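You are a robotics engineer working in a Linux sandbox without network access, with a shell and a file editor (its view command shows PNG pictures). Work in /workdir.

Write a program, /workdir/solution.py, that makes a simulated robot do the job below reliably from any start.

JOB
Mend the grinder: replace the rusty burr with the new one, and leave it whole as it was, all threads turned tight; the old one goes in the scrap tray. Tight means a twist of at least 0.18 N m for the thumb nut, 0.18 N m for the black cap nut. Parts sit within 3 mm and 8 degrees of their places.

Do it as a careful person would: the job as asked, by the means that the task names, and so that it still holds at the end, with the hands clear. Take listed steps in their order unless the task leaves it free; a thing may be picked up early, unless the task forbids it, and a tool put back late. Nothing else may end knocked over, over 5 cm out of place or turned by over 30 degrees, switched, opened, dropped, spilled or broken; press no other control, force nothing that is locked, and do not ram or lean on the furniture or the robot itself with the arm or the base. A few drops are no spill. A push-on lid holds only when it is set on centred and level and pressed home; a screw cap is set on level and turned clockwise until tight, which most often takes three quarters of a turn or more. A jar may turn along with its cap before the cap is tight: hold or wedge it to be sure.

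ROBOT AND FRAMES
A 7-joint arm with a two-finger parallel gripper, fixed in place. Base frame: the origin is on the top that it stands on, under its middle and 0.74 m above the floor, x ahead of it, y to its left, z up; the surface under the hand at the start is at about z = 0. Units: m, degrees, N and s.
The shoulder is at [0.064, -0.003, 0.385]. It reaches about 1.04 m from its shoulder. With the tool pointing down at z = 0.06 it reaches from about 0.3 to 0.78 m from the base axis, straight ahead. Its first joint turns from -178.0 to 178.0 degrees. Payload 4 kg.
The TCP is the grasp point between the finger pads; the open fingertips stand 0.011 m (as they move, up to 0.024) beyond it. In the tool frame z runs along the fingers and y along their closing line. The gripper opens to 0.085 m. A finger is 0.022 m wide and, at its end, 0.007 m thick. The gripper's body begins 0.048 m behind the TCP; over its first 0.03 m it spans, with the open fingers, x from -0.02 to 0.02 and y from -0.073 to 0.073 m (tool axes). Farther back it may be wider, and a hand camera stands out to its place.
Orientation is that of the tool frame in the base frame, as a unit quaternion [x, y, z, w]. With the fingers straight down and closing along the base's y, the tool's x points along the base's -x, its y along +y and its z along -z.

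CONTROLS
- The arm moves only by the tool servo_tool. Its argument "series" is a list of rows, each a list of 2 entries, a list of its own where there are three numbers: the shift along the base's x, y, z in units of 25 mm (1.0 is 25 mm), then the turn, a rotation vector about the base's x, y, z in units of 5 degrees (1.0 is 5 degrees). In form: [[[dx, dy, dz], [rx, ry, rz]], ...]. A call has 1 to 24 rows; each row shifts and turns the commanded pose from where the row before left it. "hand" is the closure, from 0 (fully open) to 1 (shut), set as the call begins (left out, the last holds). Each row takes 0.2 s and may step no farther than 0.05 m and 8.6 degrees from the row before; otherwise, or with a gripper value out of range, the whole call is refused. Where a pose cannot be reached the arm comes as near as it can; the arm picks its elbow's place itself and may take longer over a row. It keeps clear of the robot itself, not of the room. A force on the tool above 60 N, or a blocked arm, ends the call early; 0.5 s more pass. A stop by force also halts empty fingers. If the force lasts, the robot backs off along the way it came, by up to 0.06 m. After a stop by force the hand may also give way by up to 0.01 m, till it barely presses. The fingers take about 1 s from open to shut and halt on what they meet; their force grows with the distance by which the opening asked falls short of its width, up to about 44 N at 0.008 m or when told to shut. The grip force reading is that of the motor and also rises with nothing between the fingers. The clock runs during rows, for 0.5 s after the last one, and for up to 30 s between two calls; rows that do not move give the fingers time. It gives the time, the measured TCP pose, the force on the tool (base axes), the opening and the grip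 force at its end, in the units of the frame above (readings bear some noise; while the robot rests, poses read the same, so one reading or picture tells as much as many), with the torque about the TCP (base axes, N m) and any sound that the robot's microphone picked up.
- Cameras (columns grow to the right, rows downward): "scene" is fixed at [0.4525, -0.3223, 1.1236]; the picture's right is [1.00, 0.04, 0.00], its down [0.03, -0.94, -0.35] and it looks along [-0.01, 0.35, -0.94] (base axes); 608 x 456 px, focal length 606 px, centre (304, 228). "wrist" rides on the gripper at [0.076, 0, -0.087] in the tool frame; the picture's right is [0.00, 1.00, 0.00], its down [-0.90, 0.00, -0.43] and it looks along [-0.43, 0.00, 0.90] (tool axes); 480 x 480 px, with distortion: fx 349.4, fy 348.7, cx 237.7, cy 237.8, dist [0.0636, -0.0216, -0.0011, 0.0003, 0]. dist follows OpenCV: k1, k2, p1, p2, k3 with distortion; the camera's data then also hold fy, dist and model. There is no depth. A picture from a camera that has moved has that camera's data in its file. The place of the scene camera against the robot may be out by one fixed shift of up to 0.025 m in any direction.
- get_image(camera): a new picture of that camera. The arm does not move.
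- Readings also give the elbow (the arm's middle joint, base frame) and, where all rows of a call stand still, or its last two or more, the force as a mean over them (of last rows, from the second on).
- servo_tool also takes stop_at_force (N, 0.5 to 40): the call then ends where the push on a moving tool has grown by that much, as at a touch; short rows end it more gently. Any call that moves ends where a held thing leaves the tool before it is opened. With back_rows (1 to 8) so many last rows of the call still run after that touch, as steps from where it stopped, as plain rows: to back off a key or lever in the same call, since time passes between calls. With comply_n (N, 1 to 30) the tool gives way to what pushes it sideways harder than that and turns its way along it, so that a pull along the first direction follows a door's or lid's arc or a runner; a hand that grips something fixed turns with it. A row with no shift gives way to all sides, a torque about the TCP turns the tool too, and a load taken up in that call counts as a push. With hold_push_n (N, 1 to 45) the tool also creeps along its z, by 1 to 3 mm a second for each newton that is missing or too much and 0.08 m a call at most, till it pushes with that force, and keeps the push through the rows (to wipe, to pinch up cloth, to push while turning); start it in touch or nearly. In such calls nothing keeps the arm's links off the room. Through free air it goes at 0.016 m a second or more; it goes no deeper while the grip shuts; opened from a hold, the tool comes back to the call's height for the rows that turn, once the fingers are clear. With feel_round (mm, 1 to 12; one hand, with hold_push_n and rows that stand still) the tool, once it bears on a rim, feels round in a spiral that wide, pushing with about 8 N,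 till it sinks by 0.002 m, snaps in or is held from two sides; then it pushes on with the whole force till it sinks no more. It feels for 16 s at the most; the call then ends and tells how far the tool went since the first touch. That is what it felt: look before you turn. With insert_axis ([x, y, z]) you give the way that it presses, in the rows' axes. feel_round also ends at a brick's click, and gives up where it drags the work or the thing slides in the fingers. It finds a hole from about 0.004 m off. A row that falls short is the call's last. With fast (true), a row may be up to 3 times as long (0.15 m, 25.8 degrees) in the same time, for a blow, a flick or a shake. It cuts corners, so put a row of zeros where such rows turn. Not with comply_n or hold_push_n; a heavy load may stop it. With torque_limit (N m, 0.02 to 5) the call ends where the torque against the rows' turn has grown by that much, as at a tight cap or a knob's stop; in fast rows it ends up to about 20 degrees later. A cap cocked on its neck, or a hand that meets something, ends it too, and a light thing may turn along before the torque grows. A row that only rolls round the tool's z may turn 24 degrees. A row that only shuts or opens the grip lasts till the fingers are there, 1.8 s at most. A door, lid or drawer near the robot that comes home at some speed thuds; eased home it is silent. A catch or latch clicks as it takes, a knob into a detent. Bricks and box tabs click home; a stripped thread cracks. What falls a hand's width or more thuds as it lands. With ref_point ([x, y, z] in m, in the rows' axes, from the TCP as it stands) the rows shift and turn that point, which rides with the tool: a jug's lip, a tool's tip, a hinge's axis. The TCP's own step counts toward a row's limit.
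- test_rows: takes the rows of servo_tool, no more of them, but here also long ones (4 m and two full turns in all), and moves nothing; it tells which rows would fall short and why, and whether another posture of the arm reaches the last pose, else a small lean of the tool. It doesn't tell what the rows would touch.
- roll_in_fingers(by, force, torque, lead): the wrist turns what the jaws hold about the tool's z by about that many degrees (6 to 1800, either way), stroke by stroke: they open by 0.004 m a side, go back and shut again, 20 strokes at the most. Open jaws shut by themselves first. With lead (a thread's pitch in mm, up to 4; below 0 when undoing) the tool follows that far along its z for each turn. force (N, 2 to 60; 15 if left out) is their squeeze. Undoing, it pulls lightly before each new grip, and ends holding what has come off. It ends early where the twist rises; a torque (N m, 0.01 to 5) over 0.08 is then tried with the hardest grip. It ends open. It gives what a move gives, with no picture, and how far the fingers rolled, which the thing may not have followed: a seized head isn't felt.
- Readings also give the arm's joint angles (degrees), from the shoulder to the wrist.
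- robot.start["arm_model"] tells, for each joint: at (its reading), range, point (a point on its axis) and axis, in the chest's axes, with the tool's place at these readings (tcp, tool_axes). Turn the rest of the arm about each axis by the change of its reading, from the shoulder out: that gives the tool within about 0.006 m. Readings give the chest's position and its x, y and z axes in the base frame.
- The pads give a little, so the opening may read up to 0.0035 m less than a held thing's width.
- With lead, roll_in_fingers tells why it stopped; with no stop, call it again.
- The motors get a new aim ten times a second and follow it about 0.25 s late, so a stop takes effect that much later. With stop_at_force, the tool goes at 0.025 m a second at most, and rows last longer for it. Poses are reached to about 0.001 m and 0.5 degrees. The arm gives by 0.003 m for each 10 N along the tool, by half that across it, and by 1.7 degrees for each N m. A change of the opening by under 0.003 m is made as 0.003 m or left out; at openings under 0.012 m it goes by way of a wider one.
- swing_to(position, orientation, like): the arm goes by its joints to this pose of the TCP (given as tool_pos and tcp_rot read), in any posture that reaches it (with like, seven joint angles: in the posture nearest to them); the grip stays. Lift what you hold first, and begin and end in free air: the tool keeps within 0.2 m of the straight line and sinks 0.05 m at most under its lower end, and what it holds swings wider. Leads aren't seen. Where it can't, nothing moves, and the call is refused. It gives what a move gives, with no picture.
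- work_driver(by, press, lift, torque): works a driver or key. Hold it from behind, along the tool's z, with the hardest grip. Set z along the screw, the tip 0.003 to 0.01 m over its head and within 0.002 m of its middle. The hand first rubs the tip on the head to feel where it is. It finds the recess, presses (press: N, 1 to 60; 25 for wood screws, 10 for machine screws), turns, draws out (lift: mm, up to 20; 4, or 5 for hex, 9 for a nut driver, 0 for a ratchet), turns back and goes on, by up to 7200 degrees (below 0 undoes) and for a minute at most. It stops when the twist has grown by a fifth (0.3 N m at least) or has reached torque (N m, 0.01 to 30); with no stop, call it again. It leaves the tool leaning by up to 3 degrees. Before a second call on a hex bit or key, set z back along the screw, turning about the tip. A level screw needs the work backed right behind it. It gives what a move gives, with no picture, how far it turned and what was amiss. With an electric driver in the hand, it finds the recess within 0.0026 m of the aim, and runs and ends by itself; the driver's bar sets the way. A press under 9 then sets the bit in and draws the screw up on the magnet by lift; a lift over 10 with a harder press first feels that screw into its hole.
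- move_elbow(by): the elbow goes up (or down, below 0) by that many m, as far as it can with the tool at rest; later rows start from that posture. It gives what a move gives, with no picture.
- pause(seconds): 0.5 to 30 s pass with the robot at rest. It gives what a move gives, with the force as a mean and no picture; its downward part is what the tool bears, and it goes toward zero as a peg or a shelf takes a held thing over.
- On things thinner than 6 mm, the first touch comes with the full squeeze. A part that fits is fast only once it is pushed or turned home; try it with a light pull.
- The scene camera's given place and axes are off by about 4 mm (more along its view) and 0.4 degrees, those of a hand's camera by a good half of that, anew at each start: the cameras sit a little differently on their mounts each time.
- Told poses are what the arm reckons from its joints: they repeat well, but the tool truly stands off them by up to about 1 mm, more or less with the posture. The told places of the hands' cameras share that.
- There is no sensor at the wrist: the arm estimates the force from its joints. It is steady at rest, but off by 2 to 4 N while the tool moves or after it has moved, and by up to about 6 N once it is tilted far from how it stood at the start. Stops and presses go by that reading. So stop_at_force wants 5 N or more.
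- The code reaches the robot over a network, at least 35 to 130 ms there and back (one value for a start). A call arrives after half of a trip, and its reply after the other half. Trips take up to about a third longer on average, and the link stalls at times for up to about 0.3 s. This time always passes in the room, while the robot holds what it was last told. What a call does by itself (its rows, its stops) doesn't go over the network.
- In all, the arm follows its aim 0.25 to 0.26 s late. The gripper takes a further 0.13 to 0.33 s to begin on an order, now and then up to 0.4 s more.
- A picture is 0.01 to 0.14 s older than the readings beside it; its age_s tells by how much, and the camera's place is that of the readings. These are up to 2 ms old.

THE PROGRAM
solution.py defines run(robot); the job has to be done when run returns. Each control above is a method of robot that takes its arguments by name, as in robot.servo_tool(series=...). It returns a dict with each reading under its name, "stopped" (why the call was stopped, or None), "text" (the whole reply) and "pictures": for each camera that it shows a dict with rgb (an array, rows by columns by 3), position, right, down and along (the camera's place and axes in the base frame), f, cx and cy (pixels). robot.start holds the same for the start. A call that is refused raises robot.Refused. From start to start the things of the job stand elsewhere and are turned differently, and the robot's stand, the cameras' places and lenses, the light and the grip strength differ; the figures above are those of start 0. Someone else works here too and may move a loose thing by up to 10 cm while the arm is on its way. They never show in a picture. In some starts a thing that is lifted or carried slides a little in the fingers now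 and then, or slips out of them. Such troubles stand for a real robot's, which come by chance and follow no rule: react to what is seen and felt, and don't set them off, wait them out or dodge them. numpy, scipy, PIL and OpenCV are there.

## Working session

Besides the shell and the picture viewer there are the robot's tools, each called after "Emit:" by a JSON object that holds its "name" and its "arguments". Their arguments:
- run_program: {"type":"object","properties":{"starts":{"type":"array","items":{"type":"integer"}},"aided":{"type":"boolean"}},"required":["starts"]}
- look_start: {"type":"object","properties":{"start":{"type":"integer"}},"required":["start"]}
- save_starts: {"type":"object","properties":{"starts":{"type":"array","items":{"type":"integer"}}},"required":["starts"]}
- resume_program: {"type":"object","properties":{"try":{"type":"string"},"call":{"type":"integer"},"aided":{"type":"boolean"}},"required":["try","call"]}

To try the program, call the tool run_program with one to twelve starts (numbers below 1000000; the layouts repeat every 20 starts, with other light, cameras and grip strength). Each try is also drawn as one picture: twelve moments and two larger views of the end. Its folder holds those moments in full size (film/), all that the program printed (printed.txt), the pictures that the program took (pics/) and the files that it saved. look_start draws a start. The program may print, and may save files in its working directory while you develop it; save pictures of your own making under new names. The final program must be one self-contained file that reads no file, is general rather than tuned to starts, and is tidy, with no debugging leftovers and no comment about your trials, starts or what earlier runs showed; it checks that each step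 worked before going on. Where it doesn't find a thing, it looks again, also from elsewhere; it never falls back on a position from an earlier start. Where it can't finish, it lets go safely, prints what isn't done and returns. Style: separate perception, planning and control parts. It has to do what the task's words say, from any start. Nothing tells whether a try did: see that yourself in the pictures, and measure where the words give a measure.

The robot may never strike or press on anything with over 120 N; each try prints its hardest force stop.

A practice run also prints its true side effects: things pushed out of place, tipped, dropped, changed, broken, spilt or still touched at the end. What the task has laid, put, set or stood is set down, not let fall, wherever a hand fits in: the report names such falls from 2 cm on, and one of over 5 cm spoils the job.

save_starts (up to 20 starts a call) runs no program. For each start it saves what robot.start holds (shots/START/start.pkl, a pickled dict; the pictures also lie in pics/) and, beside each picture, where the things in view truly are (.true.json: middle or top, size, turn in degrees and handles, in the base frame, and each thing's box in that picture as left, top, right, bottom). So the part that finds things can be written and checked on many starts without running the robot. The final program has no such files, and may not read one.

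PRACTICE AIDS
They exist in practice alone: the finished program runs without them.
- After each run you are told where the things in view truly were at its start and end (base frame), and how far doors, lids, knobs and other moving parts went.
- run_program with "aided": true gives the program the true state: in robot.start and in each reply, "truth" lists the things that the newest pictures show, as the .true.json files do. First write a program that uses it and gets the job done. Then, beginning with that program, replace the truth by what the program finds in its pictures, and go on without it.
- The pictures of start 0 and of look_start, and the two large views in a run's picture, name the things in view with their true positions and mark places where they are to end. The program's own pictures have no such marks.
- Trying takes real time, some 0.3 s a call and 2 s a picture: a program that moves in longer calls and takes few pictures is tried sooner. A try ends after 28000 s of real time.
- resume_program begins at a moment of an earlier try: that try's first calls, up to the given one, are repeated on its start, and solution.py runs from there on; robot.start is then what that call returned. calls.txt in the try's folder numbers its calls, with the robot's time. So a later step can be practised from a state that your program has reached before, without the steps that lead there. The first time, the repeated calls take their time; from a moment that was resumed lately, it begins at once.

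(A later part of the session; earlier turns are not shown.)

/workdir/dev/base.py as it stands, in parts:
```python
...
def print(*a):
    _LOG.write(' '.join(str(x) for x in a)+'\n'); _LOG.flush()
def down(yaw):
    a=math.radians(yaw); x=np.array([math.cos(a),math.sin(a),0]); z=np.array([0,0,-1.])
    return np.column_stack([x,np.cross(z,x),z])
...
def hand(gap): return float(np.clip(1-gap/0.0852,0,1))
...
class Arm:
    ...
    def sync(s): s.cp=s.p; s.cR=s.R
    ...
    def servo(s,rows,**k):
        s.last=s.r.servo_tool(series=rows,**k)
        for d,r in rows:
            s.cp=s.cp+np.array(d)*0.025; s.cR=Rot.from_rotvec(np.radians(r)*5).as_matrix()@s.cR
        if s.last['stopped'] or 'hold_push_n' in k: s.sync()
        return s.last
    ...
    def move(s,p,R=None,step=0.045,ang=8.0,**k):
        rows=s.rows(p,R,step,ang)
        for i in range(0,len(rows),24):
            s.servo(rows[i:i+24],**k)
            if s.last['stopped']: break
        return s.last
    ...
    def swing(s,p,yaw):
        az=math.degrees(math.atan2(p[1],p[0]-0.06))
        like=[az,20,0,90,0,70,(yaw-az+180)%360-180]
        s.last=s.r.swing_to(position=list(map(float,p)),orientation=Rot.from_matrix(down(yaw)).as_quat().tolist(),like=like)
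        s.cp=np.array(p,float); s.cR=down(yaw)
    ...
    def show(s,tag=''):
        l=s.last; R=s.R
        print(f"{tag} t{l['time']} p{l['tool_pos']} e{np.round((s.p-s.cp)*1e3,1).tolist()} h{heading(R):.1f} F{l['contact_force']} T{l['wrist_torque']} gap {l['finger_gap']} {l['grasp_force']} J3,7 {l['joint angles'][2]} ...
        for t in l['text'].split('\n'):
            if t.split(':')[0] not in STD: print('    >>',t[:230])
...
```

View /workdir/v/a.png

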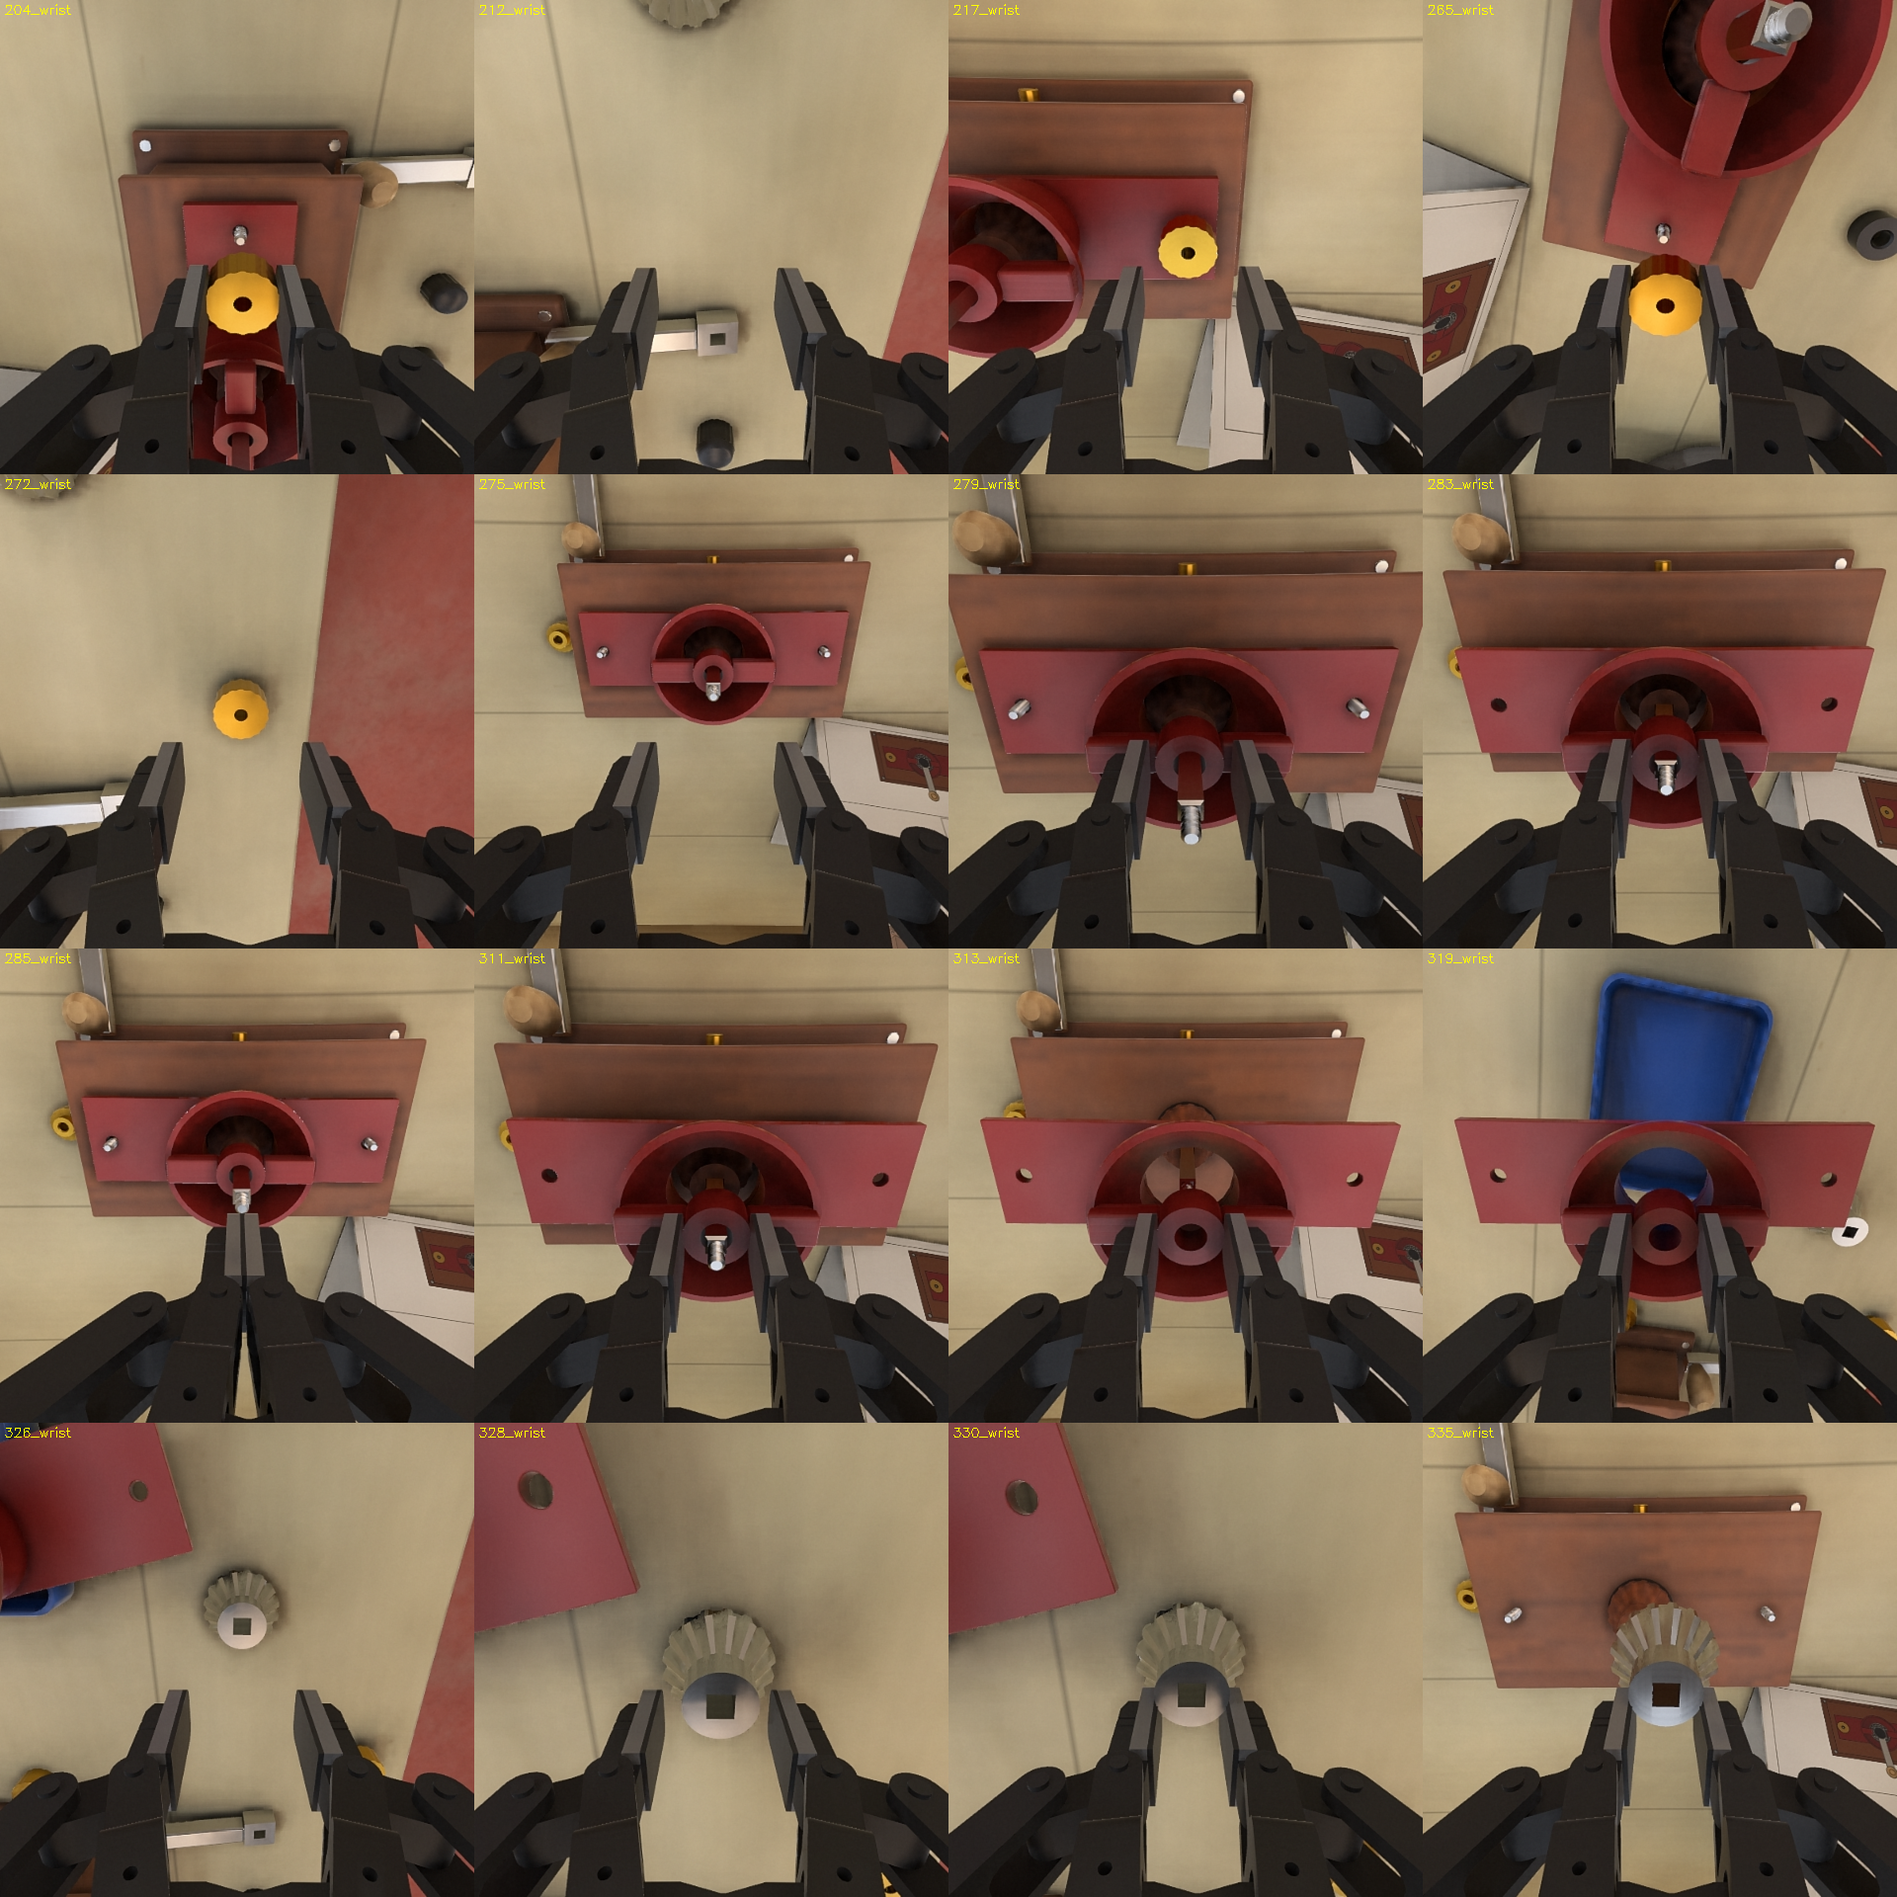

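```bash
cd /workdir; python3 - <<'EOF'
s=open('dev/base.py').read()
s=s.replace("if s.last['stopped'] or 'hold_push_n' in k: s.sync()","if s.last['stopped'] or 'hold_push_n' in k or 'out of reach' in s.last['text']: s.sync()")
open('dev/base.py','w').write(s)
EOF
cat > dev/e7.py <<'EOF'
import json
def run(robot):
    a=Arm(robot)
    T={t['name']:t for t in robot.start['truth']}
    G=np.array(T['grinder hopper']['centre']); yaw=T['grinder hopper']['yaw']
    az=lambda p: math.degrees(math.atan2(p[1],p[0]-0.06))
    def near(h,p): return az(p)+(h-az(p)+180)%360-180
    rec=[]
    def pic(tag):
        p=a.pic(); rec.append((tag,p,a.truth,{k:a.last[k] for k in ('tool_pos','tcp_rot','finger_gap','joint angles')}))
    a.move([*a.cp[:2],0.45])
    a.swing([G[0],G[1],0.42],az(G)); a.show('swing'); pic('high')
    h=near(yaw-90,G)
    a.swing([G[0],G[1],0.30],az(G)); pic('mid')
    for dh in (-100,0,100):
        a.move([G[0],G[1],0.23],down(az(G)+dh),step=0.03); a.show('cal'); pic('cal')
        if dh<100: a.move([G[0],G[1],0.23],down(az(G)+dh+50))
    a.move([G[0],G[1],0.3],down(az(G)))
    B=np.array(T['new burr']['centre'])
    a.move([B[0],B[1],0.25],down(az(B))); pic('burr_far')
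    for t in a.truth:
        if t['name']=='new burr': print('burr moved',np.array(t['centre'])-B); B=np.array(t['centre'])
    a.move([B[0],B[1],0.10],hand=hand(0.05)); pic('burr_near')
    for t in a.truth:
        if t['name']=='new burr': print('burr moved',np.array(t['centre'])-B); B=np.array(t['centre'])
    for k in range(5):
        a.move([B[0],B[1],0.10]); a.move([B[0],B[1],0.050],step=0.02,stop_at_force=15); a.servo([Z],hand=1); a.show('grip'); pic('grip')
        for z in (0.10,0.16,0.08):
            a.move([B[0],B[1],z],step=0.02); a.show('carry')
            if a.last['finger_gap']<0.01: break
        pic('carried')
        t=[t for t in a.truth if t['name']=='new burr']
        if t: print('  TRUE rel',np.round(np.array(t[0]['centre'])-a.p,4),t[0]['centre'],t[0]['tilt'])
        if a.last['finger_gap']>0.01:
            a.move([B[0],B[1],0.055]); a.move([B[0],B[1],0.045],step=0.002,stop_at_force=6); a.show('down')
        a.servo([Z],hand=hand(0.05)); a.move([B[0],B[1],0.14]); pic('after')
        t=[t for t in a.truth if t['name']=='new burr']
        if not t or t[0]['tilt']>10: print('lost',t); break
        B=np.array(t[0]['centre'])
    pickle.dump(rec,open('rec.pkl','wb'))
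EOF
cat dev/base.py dev/e7.py > solution.py
```

```text
(no output)
```

Emit:
{"name": "run_program", "arguments": {"starts": [0,1,3,5,8,9,13,14], "aided": true}}

```text
start 0: the program ran to its end; ended at 96 s after 75 calls; force stops 0; side effects: none; picture: runs/008_start0/film.png
truly, at the start (base frame, m): new burr middle [0.732, 0.013, 0.018], turned -91.0 degrees; grinder hopper middle [0.45, 0.16, 0.1], turned 0.0 degrees; black collar middle [0.45, 0.16, 0.137], turned 0.0 degrees; grinder crank middle [0.45, 0.204, 0.168], turned 90.0 degrees; thumb nut middle [0.365, 0.16, 0.087], turned 0.0 degrees; thumb nut middle [0.535, 0.16, 0.087], turned 0.0 degrees; black cap nut middle [0.45, 0.16, 0.167], turned 0.0 degrees; rusty burr middle [0.45, 0.16, 0.088], turned 0.0 degrees; bmill scrap top [0.8, 0.16, 0.004], turned 0.0 degrees; leaflet middle [0.151, 0.381, 0.133], turned -10.0 degrees
truly, at the end (base frame, m): new burr middle [0.734, 0.012, 0.018], turned -96.0 degrees; grinder hopper middle [0.45, 0.16, 0.1], turned 0.0 degrees; black collar middle [0.45, 0.16, 0.137], turned 0.0 degrees; thumb nut middle [0.365, 0.16, 0.087], turned 0.0 degrees; thumb nut middle [0.535, 0.16, 0.087], turned 0.0 degrees; rusty burr middle [0.45, 0.16, 0.088], turned 0.0 degrees; scrap tray middle [0.8, 0.16, 0.015], turned 0.0 degrees

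start 1: the program ran to its end; ended at 103 s after 79 calls; force stops 0; side effects: none; picture: runs/008_start1/film.png
truly, at the start (base frame, m): new burr middle [0.395, 0.423, 0.018], turned -112.0 degrees; grinder hopper middle [0.5, 0.29, 0.1], turned -180.0 degrees; black collar middle [0.5, 0.29, 0.137], turned 180.0 degrees; grinder crank middle [0.5, 0.246, 0.168], turned -90.0 degrees; thumb nut middle [0.585, 0.29, 0.087], turned -180.0 degrees; thumb nut middle [0.415, 0.29, 0.087], turned -180.0 degrees; black cap nut middle [0.5, 0.29, 0.167], turned -180.0 degrees; rusty burr middle [0.5, 0.29, 0.088], turned -180.0 degrees; bmill scrap top [0.233, 0.404, 0.004], turned -108.0 degrees; scrap tray middle [0.233, 0.404, 0.015], turned -108.0 degrees
truly, at the end (base frame, m): new burr middle [0.427, 0.47, 0.018], turned -121.0 degrees; grinder hopper middle [0.5, 0.29, 0.1], turned -180.0 degrees; black collar middle [0.5, 0.29, 0.137], turned 180.0 degrees; grinder crank middle [0.5, 0.246, 0.168], turned -90.0 degrees; thumb nut middle [0.585, 0.29, 0.087], turned -180.0 degrees; thumb nut middle [0.415, 0.29, 0.087], turned -180.0 degrees; black cap nut middle [0.5, 0.29, 0.167], turned -180.0 degrees; rusty burr middle [0.5, 0.29, 0.088], turned -180.0 degrees; bmill scrap top [0.233, 0.404, 0.004], turned -108.0 degrees; scrap tray middle [0.233, 0.404, 0.015], turned -108.0 degrees

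start 3: the program ran to its end; ended at 94 s after 79 calls; force stops 1, the hardest at 60 N; side effects: none; picture: runs/008_start3/film.png
truly, at the start (base frame, m): new burr middle [0.511, 0.457, 0.018], turned 105.0 degrees; grinder hopper middle [0.55, 0.34, 0.1], turned -180.0 degrees; black collar middle [0.55, 0.34, 0.137], turned 180.0 degrees; grinder crank middle [0.55, 0.296, 0.168], turned -90.0 degrees; thumb nut middle [0.635, 0.34, 0.087], turned -180.0 degrees; thumb nut middle [0.465, 0.34, 0.087], turned -180.0 degrees; black cap nut middle [0.55, 0.34, 0.167], turned -180.0 degrees; rusty burr middle [0.55, 0.34, 0.088], turned -180.0 degrees; bmill scrap top [0.2, 0.34, 0.004], turned 180.0 degrees; scrap tray middle [0.2, 0.34, 0.015], turned 180.0 degrees
truly, at the end (base frame, m): new burr middle [0.517, 0.529, 0.018], turned 105.0 degrees; grinder hopper middle [0.55, 0.34, 0.1], turned -180.0 degrees; black collar middle [0.55, 0.34, 0.137], turned 180.0 degrees; grinder crank middle [0.55, 0.296, 0.168], turned -90.0 degrees; thumb nut middle [0.635, 0.34, 0.087], turned -180.0 degrees; black cap nut middle [0.55, 0.34, 0.167], turned -180.0 degrees; rusty burr middle [0.55, 0.34, 0.088], turned -180.0 degrees; bmill scrap top [0.2, 0.34, 0.004], turned 180.0 degrees; scrap tray middle [0.2, 0.34, 0.015], turned 180.0 degrees; leaflet middle [0.677, 0.103, 0.133], turned 176.0 degrees

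start 5: the program ran to its end; ended at 100 s after 83 calls; force stops 0; side effects: none; picture: runs/008_start5/film.png
truly, at the start (base frame, m): new burr middle [0.232, -0.681, 0.018], turned 141.0 degrees; grinder hopper middle [0.11, -0.5, 0.1], turned -90.0 degrees; black collar middle [0.11, -0.5, 0.137], turned -90.0 degrees; grinder crank middle [0.154, -0.5, 0.168], turned 0.0 degrees; thumb nut middle [0.11, -0.415, 0.087], turned -90.0 degrees; thumb nut middle [0.11, -0.585, 0.087], turned -90.0 degrees; black cap nut middle [0.11, -0.5, 0.167], turned -90.0 degrees; rusty burr middle [0.11, -0.5, 0.088], turned -90.0 degrees; bmill scrap top [0.105, -0.718, 0.004], turned 151.0 degrees; leaflet middle [0.341, -0.244, 0.133], turned -88.0 degrees
truly, at the end (base frame, m): new burr middle [0.232, -0.683, 0.018], turned 140.0 degrees; grinder hopper middle [0.11, -0.5, 0.1], turned -90.0 degrees; black collar middle [0.11, -0.5, 0.137], turned -90.0 degrees; grinder crank middle [0.154, -0.5, 0.168], turned 0.0 degrees; thumb nut middle [0.11, -0.415, 0.087], turned -90.0 degrees; thumb nut middle [0.11, -0.585, 0.087], turned -90.0 degrees; black cap nut middle [0.11, -0.5, 0.167], turned -90.0 degrees; rusty burr middle [0.11, -0.5, 0.088], turned -90.0 degrees; bmill scrap top [0.105, -0.718, 0.004], turned 151.0 degrees; scrap tray middle [0.105, -0.718, 0.015], turned 151.0 degrees

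start 8: the program ran to its end; ended at 100 s after 83 calls; force stops 0; side effects: none; picture: runs/008_start8/film.png
truly, at the start (base frame, m): new burr middle [0.441, 0.04, 0.018], turned 136.0 degrees; grinder hopper middle [0.559, -0.148, 0.1], turned 135.0 degrees; black collar middle [0.559, -0.148, 0.137], turned 135.0 degrees; grinder crank middle [0.528, -0.179, 0.168], turned -135.0 degrees; thumb nut middle [0.619, -0.208, 0.087], turned 135.0 degrees; thumb nut middle [0.499, -0.088, 0.087], turned 135.0 degrees; black cap nut middle [0.559, -0.148, 0.167], turned 135.0 degrees; rusty burr middle [0.559, -0.148, 0.088], turned 135.0 degrees; bmill scrap top [0.311, 0.099, 0.004], turned 135.0 degrees
truly, at the end (base frame, m): new burr middle [0.442, 0.038, 0.018], turned 135.0 degrees; grinder hopper middle [0.559, -0.148, 0.1], turned 135.0 degrees; black collar middle [0.559, -0.148, 0.137], turned 135.0 degrees; grinder crank middle [0.528, -0.179, 0.168], turned -135.0 degrees; thumb nut middle [0.619, -0.208, 0.087], turned 135.0 degrees; thumb nut middle [0.499, -0.088, 0.087], turned 135.0 degrees; black cap nut middle [0.559, -0.148, 0.167], turned 135.0 degrees; rusty burr middle [0.559, -0.148, 0.088], turned 135.0 degrees; bmill scrap top [0.311, 0.099, 0.004], turned 135.0 degrees; scrap tray middle [0.311, 0.099, 0.015], turned 135.0 degrees; leaflet middle [0.426, -0.403, 0.133], turned 134.0 degrees

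start 9: the program ran to its end; ended at 105 s after 83 calls; force stops 0; side effects: none; picture: runs/008_start9/film.png
truly, at the start (base frame, m): new burr middle [0.087, 0.415, 0.018], turned 27.0 degrees; grinder hopper middle [0.5, 0.29, 0.1], turned -180.0 degrees; black collar middle [0.5, 0.29, 0.137], turned 180.0 degrees; grinder crank middle [0.5, 0.246, 0.168], turned -90.0 degrees; thumb nut middle [0.585, 0.29, 0.087], turned -180.0 degrees; thumb nut middle [0.415, 0.29, 0.087], turned -180.0 degrees; black cap nut middle [0.5, 0.29, 0.167], turned -180.0 degrees; rusty burr middle [0.5, 0.29, 0.088], turned -180.0 degrees; bmill scrap top [0.15, 0.29, 0.004], turned 180.0 degrees
truly, at the end (base frame, m): new burr middle [0.086, 0.415, 0.018], turned 27.0 degrees; grinder hopper middle [0.5, 0.29, 0.1], turned -180.0 degrees; black collar middle [0.5, 0.29, 0.137], turned 180.0 degrees; grinder crank middle [0.5, 0.246, 0.168], turned -90.0 degrees; thumb nut middle [0.585, 0.29, 0.087], turned -180.0 degrees; thumb nut middle [0.415, 0.29, 0.087], turned -180.0 degrees; black cap nut middle [0.5, 0.29, 0.167], turned -180.0 degrees; rusty burr middle [0.5, 0.29, 0.088], turned -180.0 degrees; bmill scrap top [0.15, 0.29, 0.004], turned 180.0 degrees; scrap tray middle [0.15, 0.29, 0.015], turned 180.0 degrees

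start 13: the program ran to its end; ended at 102 s after 83 calls; force stops 0; side effects: none; picture: runs/008_start13/film.png
truly, at the start (base frame, m): new burr middle [0.494, 0.004, 0.018], turned 77.0 degrees; grinder hopper middle [0.34, -0.15, 0.1], turned 90.0 degrees; black collar middle [0.34, -0.15, 0.137], turned 90.0 degrees; grinder crank middle [0.296, -0.15, 0.168], turned 180.0 degrees; thumb nut middle [0.34, -0.235, 0.087], turned 90.0 degrees; thumb nut middle [0.34, -0.065, 0.087], turned 90.0 degrees; black cap nut middle [0.34, -0.15, 0.167], turned 90.0 degrees; rusty burr middle [0.34, -0.15, 0.088], turned 90.0 degrees; bmill scrap top [0.34, 0.2, 0.004], turned 90.0 degrees
truly, at the end (base frame, m): new burr middle [0.496, 0.006, 0.018], turned 78.0 degrees; grinder hopper middle [0.34, -0.15, 0.1], turned 90.0 degrees; black collar middle [0.34, -0.15, 0.137], turned 90.0 degrees; grinder crank middle [0.296, -0.15, 0.168], turned 180.0 degrees; thumb nut middle [0.34, -0.235, 0.087], turned 90.0 degrees; thumb nut middle [0.34, -0.065, 0.087], turned 90.0 degrees; black cap nut middle [0.34, -0.15, 0.167], turned 90.0 degrees; rusty burr middle [0.34, -0.15, 0.088], turned 90.0 degrees; bmill scrap top [0.34, 0.2, 0.004], turned 90.0 degrees; scrap tray middle [0.34, 0.2, 0.015], turned 90.0 degrees

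start 14: the program ran to its end; ended at 105 s after 83 calls; force stops 0; side effects: none; picture: runs/008_start14/film.png
truly, at the start (base frame, m): new burr middle [0.72, 0.129, 0.018], turned 4.0 degrees; grinder hopper middle [0.55, 0.06, 0.1], turned 0.0 degrees; black collar middle [0.55, 0.06, 0.137], turned 0.0 degrees; grinder crank middle [0.55, 0.104, 0.168], turned 90.0 degrees; thumb nut middle [0.465, 0.06, 0.087], turned 0.0 degrees; thumb nut middle [0.635, 0.06, 0.087], turned 0.0 degrees; black cap nut middle [0.55, 0.06, 0.167], turned 0.0 degrees; rusty burr middle [0.55, 0.06, 0.088], turned 0.0 degrees; bmill scrap top [0.716, -0.069, 0.004], turned -173.0 degrees
truly, at the end (base frame, m): new burr middle [0.723, 0.128, 0.018], turned 3.0 degrees; grinder hopper middle [0.55, 0.06, 0.1], turned 0.0 degrees; black collar middle [0.55, 0.06, 0.137], turned 0.0 degrees; grinder crank middle [0.55, 0.104, 0.168], turned 90.0 degrees; thumb nut middle [0.465, 0.06, 0.087], turned 0.0 degrees; thumb nut middle [0.635, 0.06, 0.087], turned 0.0 degrees; black cap nut middle [0.55, 0.06, 0.167], turned 0.0 degrees; rusty burr middle [0.55, 0.06, 0.088], turned 0.0 degrees; bmill scrap top [0.716, -0.069, 0.004], turned -173.0 degrees; scrap tray middle [0.716, -0.069, 0.015], turned -173.0 degrees
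```

```bash
cd /workdir; ls -la --time-style=full-iso runs/*/calls.txt | tail -8 | awk '{print $7,$9}'; for d in $(ls -d runs/* | tail -8); do echo $d; grep -h -E 'TRUE|lost|left the|moved \[.*[1-9]' $d/log.txt | cut -c1-150; done
```

```text
00:00:00.000000000 runs/008_start0/calls.txt
00:00:00.000000000 runs/008_start1/calls.txt
00:00:00.000000000 runs/008_start13/calls.txt
00:00:00.000000000 runs/008_start14/calls.txt
00:00:00.000000000 runs/008_start3/calls.txt
00:00:00.000000000 runs/008_start5/calls.txt
00:00:00.000000000 runs/008_start8/calls.txt
00:00:00.000000000 runs/008_start9/calls.txt
runs/008_start0
  TRUE rel [-0.0001  0.0003 -0.0324] [0.732, 0.013, 0.048] 0
  TRUE rel [ 0.0009 -0.0005 -0.0322] [0.733, 0.012, 0.048] 0
    >> stopped in row 3: the held thing left the tool; the commanded pose is now the measured one
  TRUE rel [ 0.0009  0.     -0.0825] [0.734, 0.012, 0.018] 0
    >> stopped in row 3: the held thing left the tool; the commanded pose is now the measured one
  TRUE rel [-0.0004  0.0001 -0.0834] [0.734, 0.012, 0.018] 0
  TRUE rel [-0.0018 -0.0002 -0.0321] [0.733, 0.012, 0.048] 0
runs/008_start1
  TRUE rel [ 0.0338  0.0431 -0.0823] [0.429, 0.466, 0.018] 0
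  TRUE rel [-0.0006  0.0003 -0.0313] [0.429, 0.466, 0.049] 0
  TRUE rel [-0.0004  0.0008 -0.0315] [0.428, 0.467, 0.048] 0
  TRUE rel [-0.0007  0.0008 -0.0316] [0.427, 0.468, 0.048] 0
  TRUE rel [ 0.0002  0.0016 -0.0311] [0.427, 0.47, 0.048] 0
runs/008_start13
  TRUE rel [ 0.      0.     -0.0326] [0.494, 0.004, 0.048] 0
  TRUE rel [ 0.001  -0.0002 -0.0313] [0.495, 0.004, 0.048] 0
  TRUE rel [-0.0002  0.0004 -0.032 ] [0.495, 0.005, 0.048] 0
  TRUE rel [-0.0007  0.     -0.0321] [0.495, 0.004, 0.047] 0
  TRUE rel [-0.0004  0.0006 -0.0316] [0.496, 0.006, 0.048] 0
runs/008_start14
  TRUE rel [ 0.0007 -0.0006 -0.0325] [0.721, 0.129, 0.048] 0
  TRUE rel [-0.0005 -0.0009 -0.0315] [0.721, 0.129, 0.048] 0
  TRUE rel [ 0.0004 -0.0006 -0.0314] [0.722, 0.128, 0.049] 0
  TRUE rel [-0.0004  0.     -0.0321] [0.722, 0.129, 0.048] 0
  TRUE rel [ 0.0008 -0.0003 -0.0315] [0.722, 0.128, 0.048] 0
runs/008_start3
  TRUE rel [ 0.009   0.0659 -0.0819] [0.52, 0.523, 0.018] 0
  TRUE rel [-0.0012  0.0012 -0.0322] [0.519, 0.524, 0.048] 0
  TRUE rel [-0.001   0.0012 -0.0325] [0.518, 0.525, 0.047] 0
  TRUE rel [-0.0004  0.002  -0.0309] [0.518, 0.527, 0.049] 0
  TRUE rel [ 0.0001  0.0007 -0.0307] [0.518, 0.528, 0.049] 0
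runs/008_start5
  TRUE rel [-0.0003  0.0003 -0.0321] [0.232, -0.681, 0.048] 0
  TRUE rel [ 0.0006 -0.0013 -0.0312] [0.232, -0.682, 0.049] 0
  TRUE rel [-0.0002 -0.0006 -0.0307] [0.232, -0.682, 0.049] 0
  TRUE rel [-0.0002  0.0004 -0.0315] [0.232, -0.682, 0.048] 0
  TRUE rel [ 0.0004  0.0004 -0.0314] [0.232, -0.682, 0.048] 0
runs/008_start8
  TRUE rel [ 0.0006 -0.001  -0.0327] [0.441, 0.039, 0.047] 0
  TRUE rel [ 0.0009  0.     -0.0318] [0.442, 0.039, 0.048] 0
  TRUE rel [ 0.0006 -0.0003 -0.0309] [0.442, 0.039, 0.048] 0
  TRUE rel [-0.0005 -0.0001 -0.0316] [0.442, 0.039, 0.048] 0
  TRUE rel [ 0.     -0.0006 -0.0325] [0.442, 0.038, 0.048] 0
runs/008_start9
  TRUE rel [-0.0004 -0.0003 -0.0318] [0.086, 0.415, 0.048] 0
  TRUE rel [-0.0003  0.0002 -0.0314] [0.086, 0.415, 0.048] 0
  TRUE rel [-0.0001 -0.0003 -0.0315] [0.086, 0.415, 0.048] 0
  TRUE rel [ 0.0002 -0.0006 -0.0313] [0.086, 0.415, 0.048] 0
  TRUE rel [-0.0007  0.     -0.0317] [0.086, 0.415, 0.048] 0
```

```bash
cd /workdir; head -22 runs/008_start3/log.txt | cut -c1-190; echo; head -12 runs/008_start1/log.txt | cut -c1-190; grep -B3 'left the' runs/008_start0/log.txt | cut -c1-150; python3 - <<'EOF'
import pickle,cv2,numpy as np
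out=[]
for s in (1,3):
    rec=pickle.load(open(f'runs/008_start{s}/rec.pkl','rb'))
    for tag,p,t,l in rec[5:9]:
        print(s,tag,l['tool_pos'],[x['centre'] for x in t if x['name']=='new burr'])
    out.append(np.hstack([r[1]['rgb'] for r in rec[0:1]+rec[5:8]]))
cv2.imwrite('v/a.png',np.vstack(out)[...,::-1])
EOF
```

```text
swing t7.2 p[0.55, 0.3399, 0.4197] e[0.0, -0.1, -0.3] h34.6 F[-0.3, 0.4, -0.7] T[-0.04, -0.05, -0.03] gap 0.0851 0.1 J3,7 11.2,3.6
cal t12.3 p[0.5501, 0.3397, 0.2296] e[0.1, -0.3, -0.4] h-65.3 F[2.4, 0.5, 0.5] T[0.13, 0.48, 0.21] gap 0.0851 0.0 J3,7 42.9,-78.1
cal t16.4 p[0.5504, 0.3405, 0.2308] e[0.4, 0.5, 0.8] h35.0 F[0.5, 2.0, 0.4] T[-0.42, 0.21, 0.0] gap 0.0851 0.0 J3,7 20.5,10.8
cal t20.4 p[0.55, 0.3402, 0.2299] e[0.0, 0.2, -0.1] h134.8 F[0.4, 1.0, 0.4] T[-0.17, 0.3, -0.06] gap 0.0851 0.1 J3,7 -3.5,98.2
burr moved [0. 0. 0.]
burr moved [0. 0. 0.]
grip t32.9 p[0.5113, 0.457, 0.0495] e[0.3, 0.0, -0.5] h45.5 F[0.2, 1.3, -0.3] T[-0.3, 0.11, 0.28] gap 0.0 31.8 J3,7 14.3,9.5
carry t34.1 p[0.511, 0.4571, 0.0999] e[0.0, 0.1, -0.1] h45.5 F[-0.4, 0.4, 0.5] T[-0.04, -0.02, 0.12] gap 0.0 32.4 J3,7 16.2,9.9
  TRUE rel [ 0.009   0.0659 -0.0819] [0.52, 0.523, 0.018] 0
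grip t43.3 p[0.52, 0.5226, 0.0501] e[0.0, -0.4, 0.1] h45.5 F[0.0, 2.4, -0.1] T[-0.2, -0.09, 0.0] gap 0.0248 39.9 J3,7 15.6,3.1
carry t44.5 p[0.5204, 0.5221, 0.1001] e[0.4, -0.9, 0.1] h45.5 F[2.1, 0.8, -0.7] T[0.0, 0.25, 0.05] gap 0.0248 39.7 J3,7 15.6,2.9
carry t45.7 p[0.5195, 0.5223, 0.1598] e[-0.5, -0.7, -0.2] h45.5 F[-0.1, 0.9, -1.8] T[-0.15, -0.02, -0.04] gap 0.0248 39.6 J3,7 15.5,2.2
carry t47.1 p[0.5202, 0.5228, 0.0802] e[0.2, -0.2, 0.2] h45.5 F[1.5, 1.2, -0.5] T[-0.18, 0.31, 0.25] gap 0.0248 39.2 J3,7 16.7,3.4
  TRUE rel [-0.0012  0.0012 -0.0322] [0.519, 0.524, 0.048] 0
down t49.6 p[0.5199, 0.5232, 0.0503] e[0.0, 0.0, 0.0] h45.5 F[0.0, 1.3, -0.9] T[-0.15, 0.17, 0.19] gap 0.0248 39.9 J3,7 16.3,3.3
    >> stopped in row 6: the force on the tool changed by as much as was asked; the commanded pose now lies on the row's line, as far along as the tool got
grip t58.4 p[0.5196, 0.5236, 0.0503] e[0.6, -0.4, 0.3] h45.5 F[0.3, 1.6, 0.7] T[-0.25, 0.22, -0.08] gap 0.0248 39.6 J3,7 15.0,2.8
carry t59.6 p[0.5183, 0.5235, 0.0991] e[-0.7, -0.5, -0.9] h45.5 F[2.5, -1.4, -2.9] T[0.08, 0.45, 0.01] gap 0.0248 39.9 J3,7 15.0,2.5
carry t60.8 p[0.5186, 0.5236, 0.1588] e[-0.4, -0.4, -1.2] h45.5 F[0.9, 1.0, -1.8] T[-0.25, 0.23, 0.0] gap 0.0248 39.5 J3,7 15.0,1.9
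carry t62.3 p[0.519, 0.5238, 0.0795] e[0.0, -0.2, -0.5] h45.5 F[0.8, -0.7, -0.4] T[0.21, 0.29, 0.2] gap 0.0248 39.5 J3,7 16.4,3.2
  TRUE rel [-0.001   0.0012 -0.0325] [0.518, 0.525, 0.047] 0
down t64.9 p[0.5196, 0.5242, 0.0503] e[0.0, 0.0, 0.0] h45.5 F[0.0, 0.1, -0.3] T[0.17, 0.18, 0.11] gap 0.0248 39.4 J3,7 16.0,3.1

swing t8.4 p[0.4997, 0.2899, 0.4199] e[-0.3, -0.1, -0.1] h33.6 F[-1.7, 1.6, 0.2] T[-0.16, -0.25, 0.16] gap 0.0853 0.1 J3,7 15.7,6.1
cal t13.8 p[0.5001, 0.2902, 0.2291] e[0.1, 0.2, -0.9] h-66.6 F[-0.7, 0.5, -1.3] T[-0.01, -0.13, 0.06] gap 0.0853 0.2 J3,7 26.5,-84.1
cal t18.0 p[0.4997, 0.2903, 0.23] e[-0.3, 0.3, -0.0] h33.4 F[-0.8, 0.6, -1.3] T[0.03, -0.08, 0.09] gap 0.0853 0.2 J3,7 -0.3,0.0
cal t22.2 p[0.4996, 0.2904, 0.2297] e[-0.4, 0.4, -0.3] h133.6 F[-0.9, 0.9, -0.9] T[-0.03, -0.29, 0.17] gap 0.0853 0.2 J3,7 -25.5,84.7
burr moved [0. 0. 0.]
burr moved [0. 0. 0.]
grip t35.5 p[0.3953, 0.4229, 0.0499] e[0.3, -0.1, -0.1] h51.7 F[-1.6, -1.5, 0.3] T[0.33, -0.31, 0.1] gap 0.0 27.4 J3,7 -3.9,-4.0
carry t37.0 p[0.3952, 0.4229, 0.1003] e[0.2, -0.1, 0.3] h51.7 F[-0.9, 0.1, -1.2] T[0.12, -0.14, 0.24] gap 0.0 27.4 J3,7 -4.5,-3.8
  TRUE rel [ 0.0338  0.0431 -0.0823] [0.429, 0.466, 0.018] 0
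grip t47.2 p[0.4299, 0.466, 0.0497] e[0.9, 0.0, -0.3] h51.7 F[-0.6, 1.2, -1.1] T[-0.29, -0.25, 0.17] gap 0.0248 37.4 J3,7 -4.2,-3.3
carry t48.6 p[0.4286, 0.4656, 0.1003] e[-0.4, -0.4, 0.3] h51.7 F[-0.9, 0.0, -3.4] T[0.25, -0.1, -0.01] gap 0.0248 37.8 J3,7 -4.7,-3.2
carry t49.9 p[0.429, 0.4653, 0.1597] e[-0.0, -0.7, -0.3] h51.7 F[-0.8, 0.2, -3.4] T[0.11, -0.29, 0.16] gap 0.0248 37.3 J3,7 -5.1,-3.0
    >> stopped in row 6: the force on the tool changed by as much as was asked; the commanded pose now lies on the row's line, as far along as the too
grip t64.8 p[0.7326, 0.0122, 0.0502] e[-0.4, 0.2, 0.2] h1.3 F[1.3, 1.0, 2.7] T[-0.4, 0.31, 0.01] gap 0.0248 44.3 J3,7 5.8,3.3
carry t66.5 p[0.7331, 0.012, 0.1005] e[0.0, 0.0, 0.0] h1.3 F[0.6, -1.1, 2.3] T[-0.09, -0.01, -0.03] gap 0.0 15.1 J3,7 5.8,3.2
    >> stopped in row 3: the held thing left the tool; the commanded pose is now the measured one
  TRUE rel [ 0.0009  0.     -0.0825] [0.734, 0.012, 0.018] 0
grip t75.2 p[0.734, 0.0114, 0.0497] e[0.0, -0.6, -0.3] h1.3 F[-0.8, -0.7, 1.6] T[0.09, 0.06, 0.16] gap 0.0248 43.4 J3,7 5.5,3.2
carry t76.5 p[0.7344, 0.0119, 0.1014] e[0.0, 0.0, 0.0] h1.3 F[1.8, 0.3, 0.4] T[-0.11, 0.32, 0.08] gap 0.0 15.6 J3,7 5.6,3.0
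    >> stopped in row 3: the held thing left the tool; the commanded pose is now the measured one
1 burr_far [0.3956, 0.422, 0.2508] [[0.395, 0.423, 0.018]]
1 burr_near [0.3961, 0.4225, 0.1006] [[0.395, 0.423, 0.018]]
1 grip [0.3953, 0.4229, 0.0499] [[0.429, 0.466, 0.018]]
1 carried [0.3952, 0.4229, 0.1003] [[0.429, 0.466, 0.018]]
3 burr_far [0.5115, 0.4564, 0.2502] [[0.511, 0.457, 0.018]]
3 burr_near [0.5118, 0.4576, 0.1006] [[0.511, 0.457, 0.018]]
3 grip [0.5113, 0.457, 0.0495] [[0.52, 0.523, 0.018]]
3 carried [0.511, 0.4571, 0.0999] [[0.52, 0.523, 0.018]]
```

View /workdir/v/a.png

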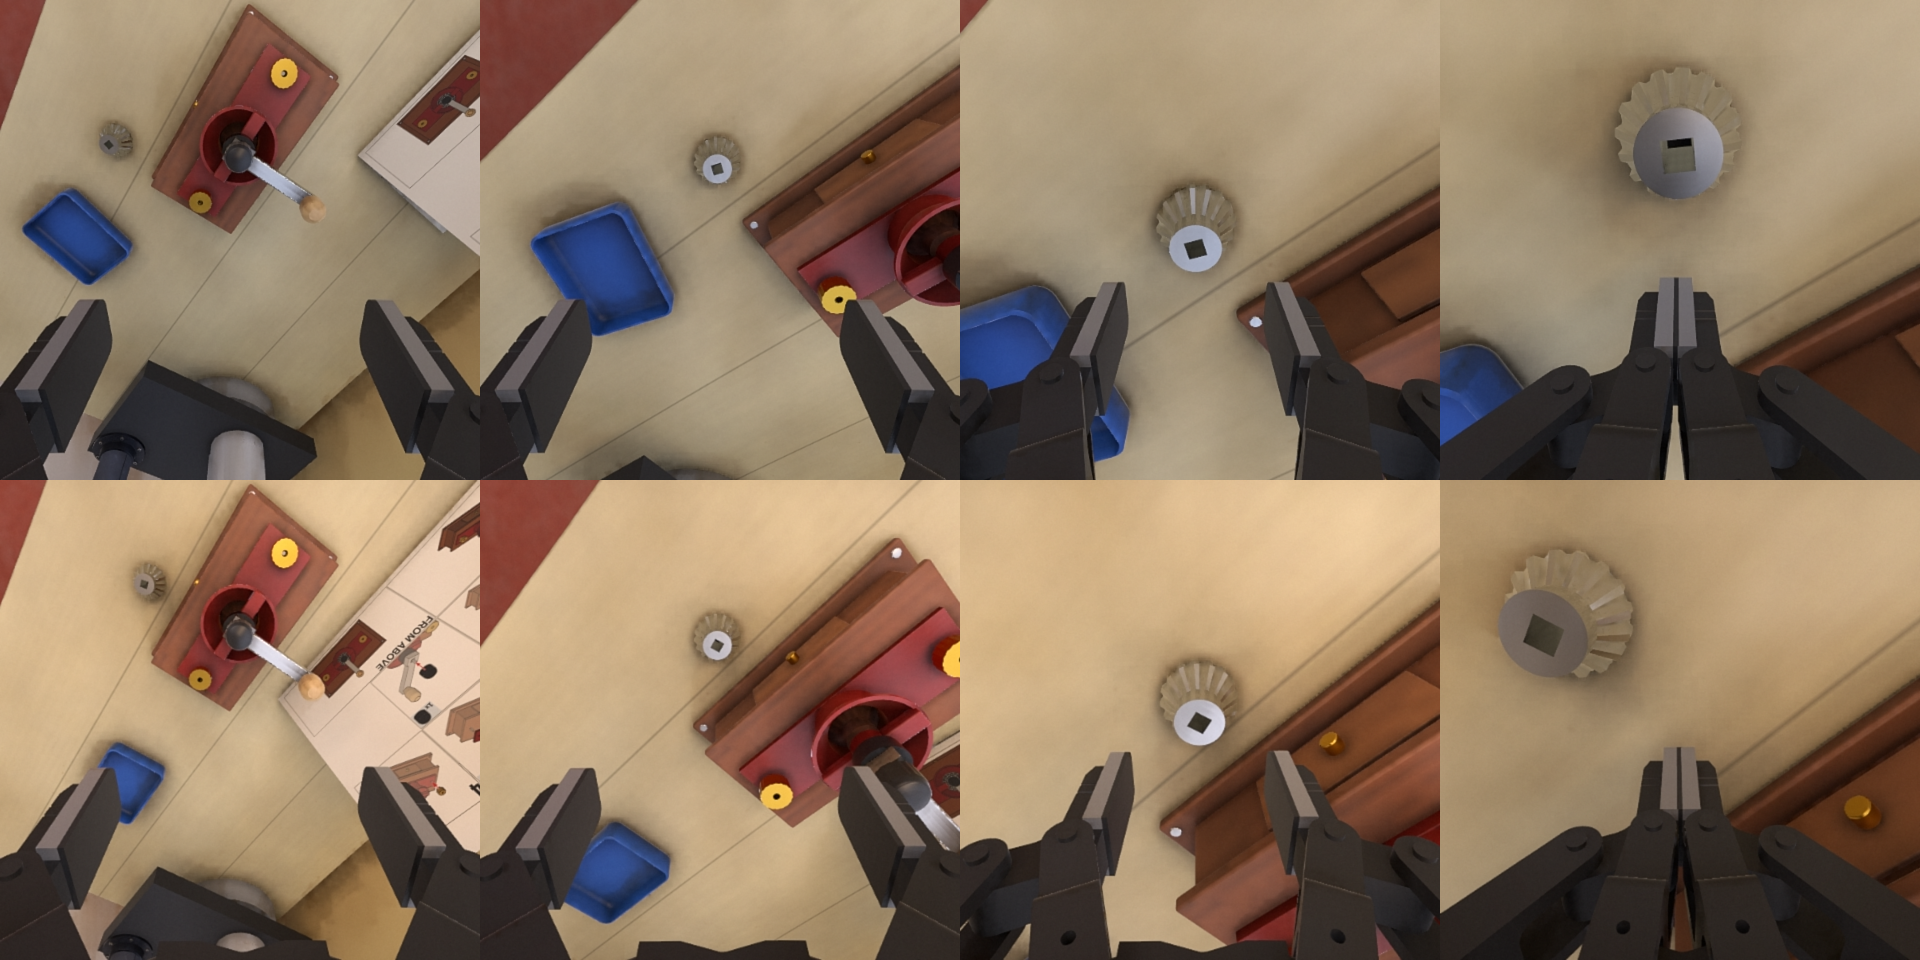

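```bash
cd /workdir; tail -n +23 runs/008_start3/log.txt | cut -c1-130 | grep -v 'stopped in row . the force'; paste runs/008_start3/calls.txt runs/008_start1/calls.txt | head -32 | awk '{printf "%s %s %s | %s ; ", $1,$2,$4,$6} NR%4==0{print ""}'; cat runs/008_start3/printed.txt
```

```text
    >> stopped in row 5: the force on the tool changed by as much as was asked; the commanded pose now lies on the row's line, as 
grip t72.0 p[0.5183, 0.5243, 0.0497] e[-0.7, -0.7, -0.3] h45.5 F[0.5, 1.4, 1.2] T[-0.17, -0.01, 0.07] gap 0.0248 39.2 J3,7 14.9,2.
carry t73.2 p[0.5181, 0.5237, 0.099] e[-0.9, -1.3, -1.0] h45.5 F[2.2, 0.6, -2.7] T[0.03, 0.58, 0.03] gap 0.0248 40.3 J3,7 14.8,2.3
carry t74.4 p[0.5181, 0.5244, 0.1592] e[-0.9, -0.6, -0.8] h45.5 F[0.0, 0.1, -0.9] T[0.18, 0.23, 0.1] gap 0.0248 39.8 J3,7 14.8,1.6
carry t75.7 p[0.5184, 0.525, 0.0799] e[-0.6, 0.0, -0.1] h45.5 F[1.1, 0.4, -1.5] T[-0.06, 0.29, 0.19] gap 0.0248 39.8 J3,7 15.9,2.8
  TRUE rel [-0.0004  0.002  -0.0309] [0.518, 0.527, 0.049] 0
down t78.2 p[0.5184, 0.5254, 0.0607] e[0.0, 0.0, 0.0] h45.5 F[-0.6, 2.6, 0.9] T[-0.39, -0.01, 0.04] gap 0.0241 1.0 J3,7 15.5,2.7
    >> stops so far: 1, the hardest at 60 N
    >> stopped in row 4: the force on the tool changed by as much as was asked; the commanded pose now lies on the row's line, as 
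grip t85.3 p[0.5181, 0.5268, 0.0495] e[0.1, -1.2, -0.5] h45.5 F[1.3, 0.4, 2.9] T[-0.08, 0.08, 0.24] gap 0.0248 39.6 J3,7 14.5,2.0
    >> stops so far: 1, the hardest at 60 N
carry t86.6 p[0.5169, 0.5273, 0.0992] e[-1.1, -0.7, -0.8] h45.5 F[1.2, -0.4, -2.3] T[0.1, 0.39, 0.01] gap 0.0248 39.9 J3,7 14.5,1.
    >> stops so far: 1, the hardest at 60 N
carry t87.7 p[0.5174, 0.5267, 0.1593] e[-0.6, -1.3, -0.7] h45.5 F[0.2, 0.3, -2.6] T[-0.05, 0.07, 0.06] gap 0.0248 39.4 J3,7 14.4,1
    >> stops so far: 1, the hardest at 60 N
carry t89.1 p[0.5179, 0.5273, 0.0797] e[-0.1, -0.7, -0.3] h45.5 F[0.9, -0.5, 0.3] T[0.14, 0.06, 0.14] gap 0.0248 39.5 J3,7 15.6,2.
    >> stops so far: 1, the hardest at 60 N
  TRUE rel [ 0.0001  0.0007 -0.0307] [0.518, 0.528, 0.049] 0
down t91.8 p[0.5176, 0.5275, 0.0493] e[0.0, 0.0, 0.0] h45.5 F[0.5, 1.5, -0.2] T[-0.17, 0.14, 0.24] gap 0.0248 40.3 J3,7 15.2,2.2
    >> stops so far: 1, the hardest at 60 N
    >> stopped in row 6: the force on the tool changed by as much as was asked; the commanded pose now lies on the row's line, as 
1 0.9 servo_tool | 1.3 ; 2 7.2 swing_to | 8.4 ; 3 7.3 get_image | 8.5 ; 4 9.0 swing_to | 10.4 ; 
5 9.1 get_image | 10.6 ; 6 12.3 servo_tool | 13.8 ; 7 12.3 get_image | 13.9 ; 8 14.4 servo_tool | 16.0 ; 
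9 16.4 servo_tool | 18.0 ; 10 16.4 get_image | 18.1 ; 11 18.4 servo_tool | 20.2 ; 12 20.4 servo_tool | 22.2 ; 
13 20.4 get_image | 22.4 ; 14 23.6 servo_tool | 25.6 ; 15 25.5 servo_tool | 27.8 ; 16 25.5 get_image | 28.0 ; 
17 27.7 servo_tool | 30.2 ; 18 27.8 get_image | 30.3 ; 19 28.5 servo_tool | 31.1 ; 20 31.1 servo_tool | 33.8 ; 
21 32.9 servo_tool | 35.5 ; 22 32.9 get_image | 35.6 ; 23 34.1 servo_tool | 37.0 ; 24 34.1 get_image | 37.2 ; 
25 35.9 servo_tool | 38.8 ; 26 37.4 servo_tool | 40.4 ; 27 37.5 get_image | 40.6 ; 28 38.5 servo_tool | 42.4 ; 
29 41.8 servo_tool | 45.8 ; 30 43.3 servo_tool | 47.2 ; 31 43.4 get_image | 47.3 ; 32 44.5 servo_tool | 48.6 ; 
```

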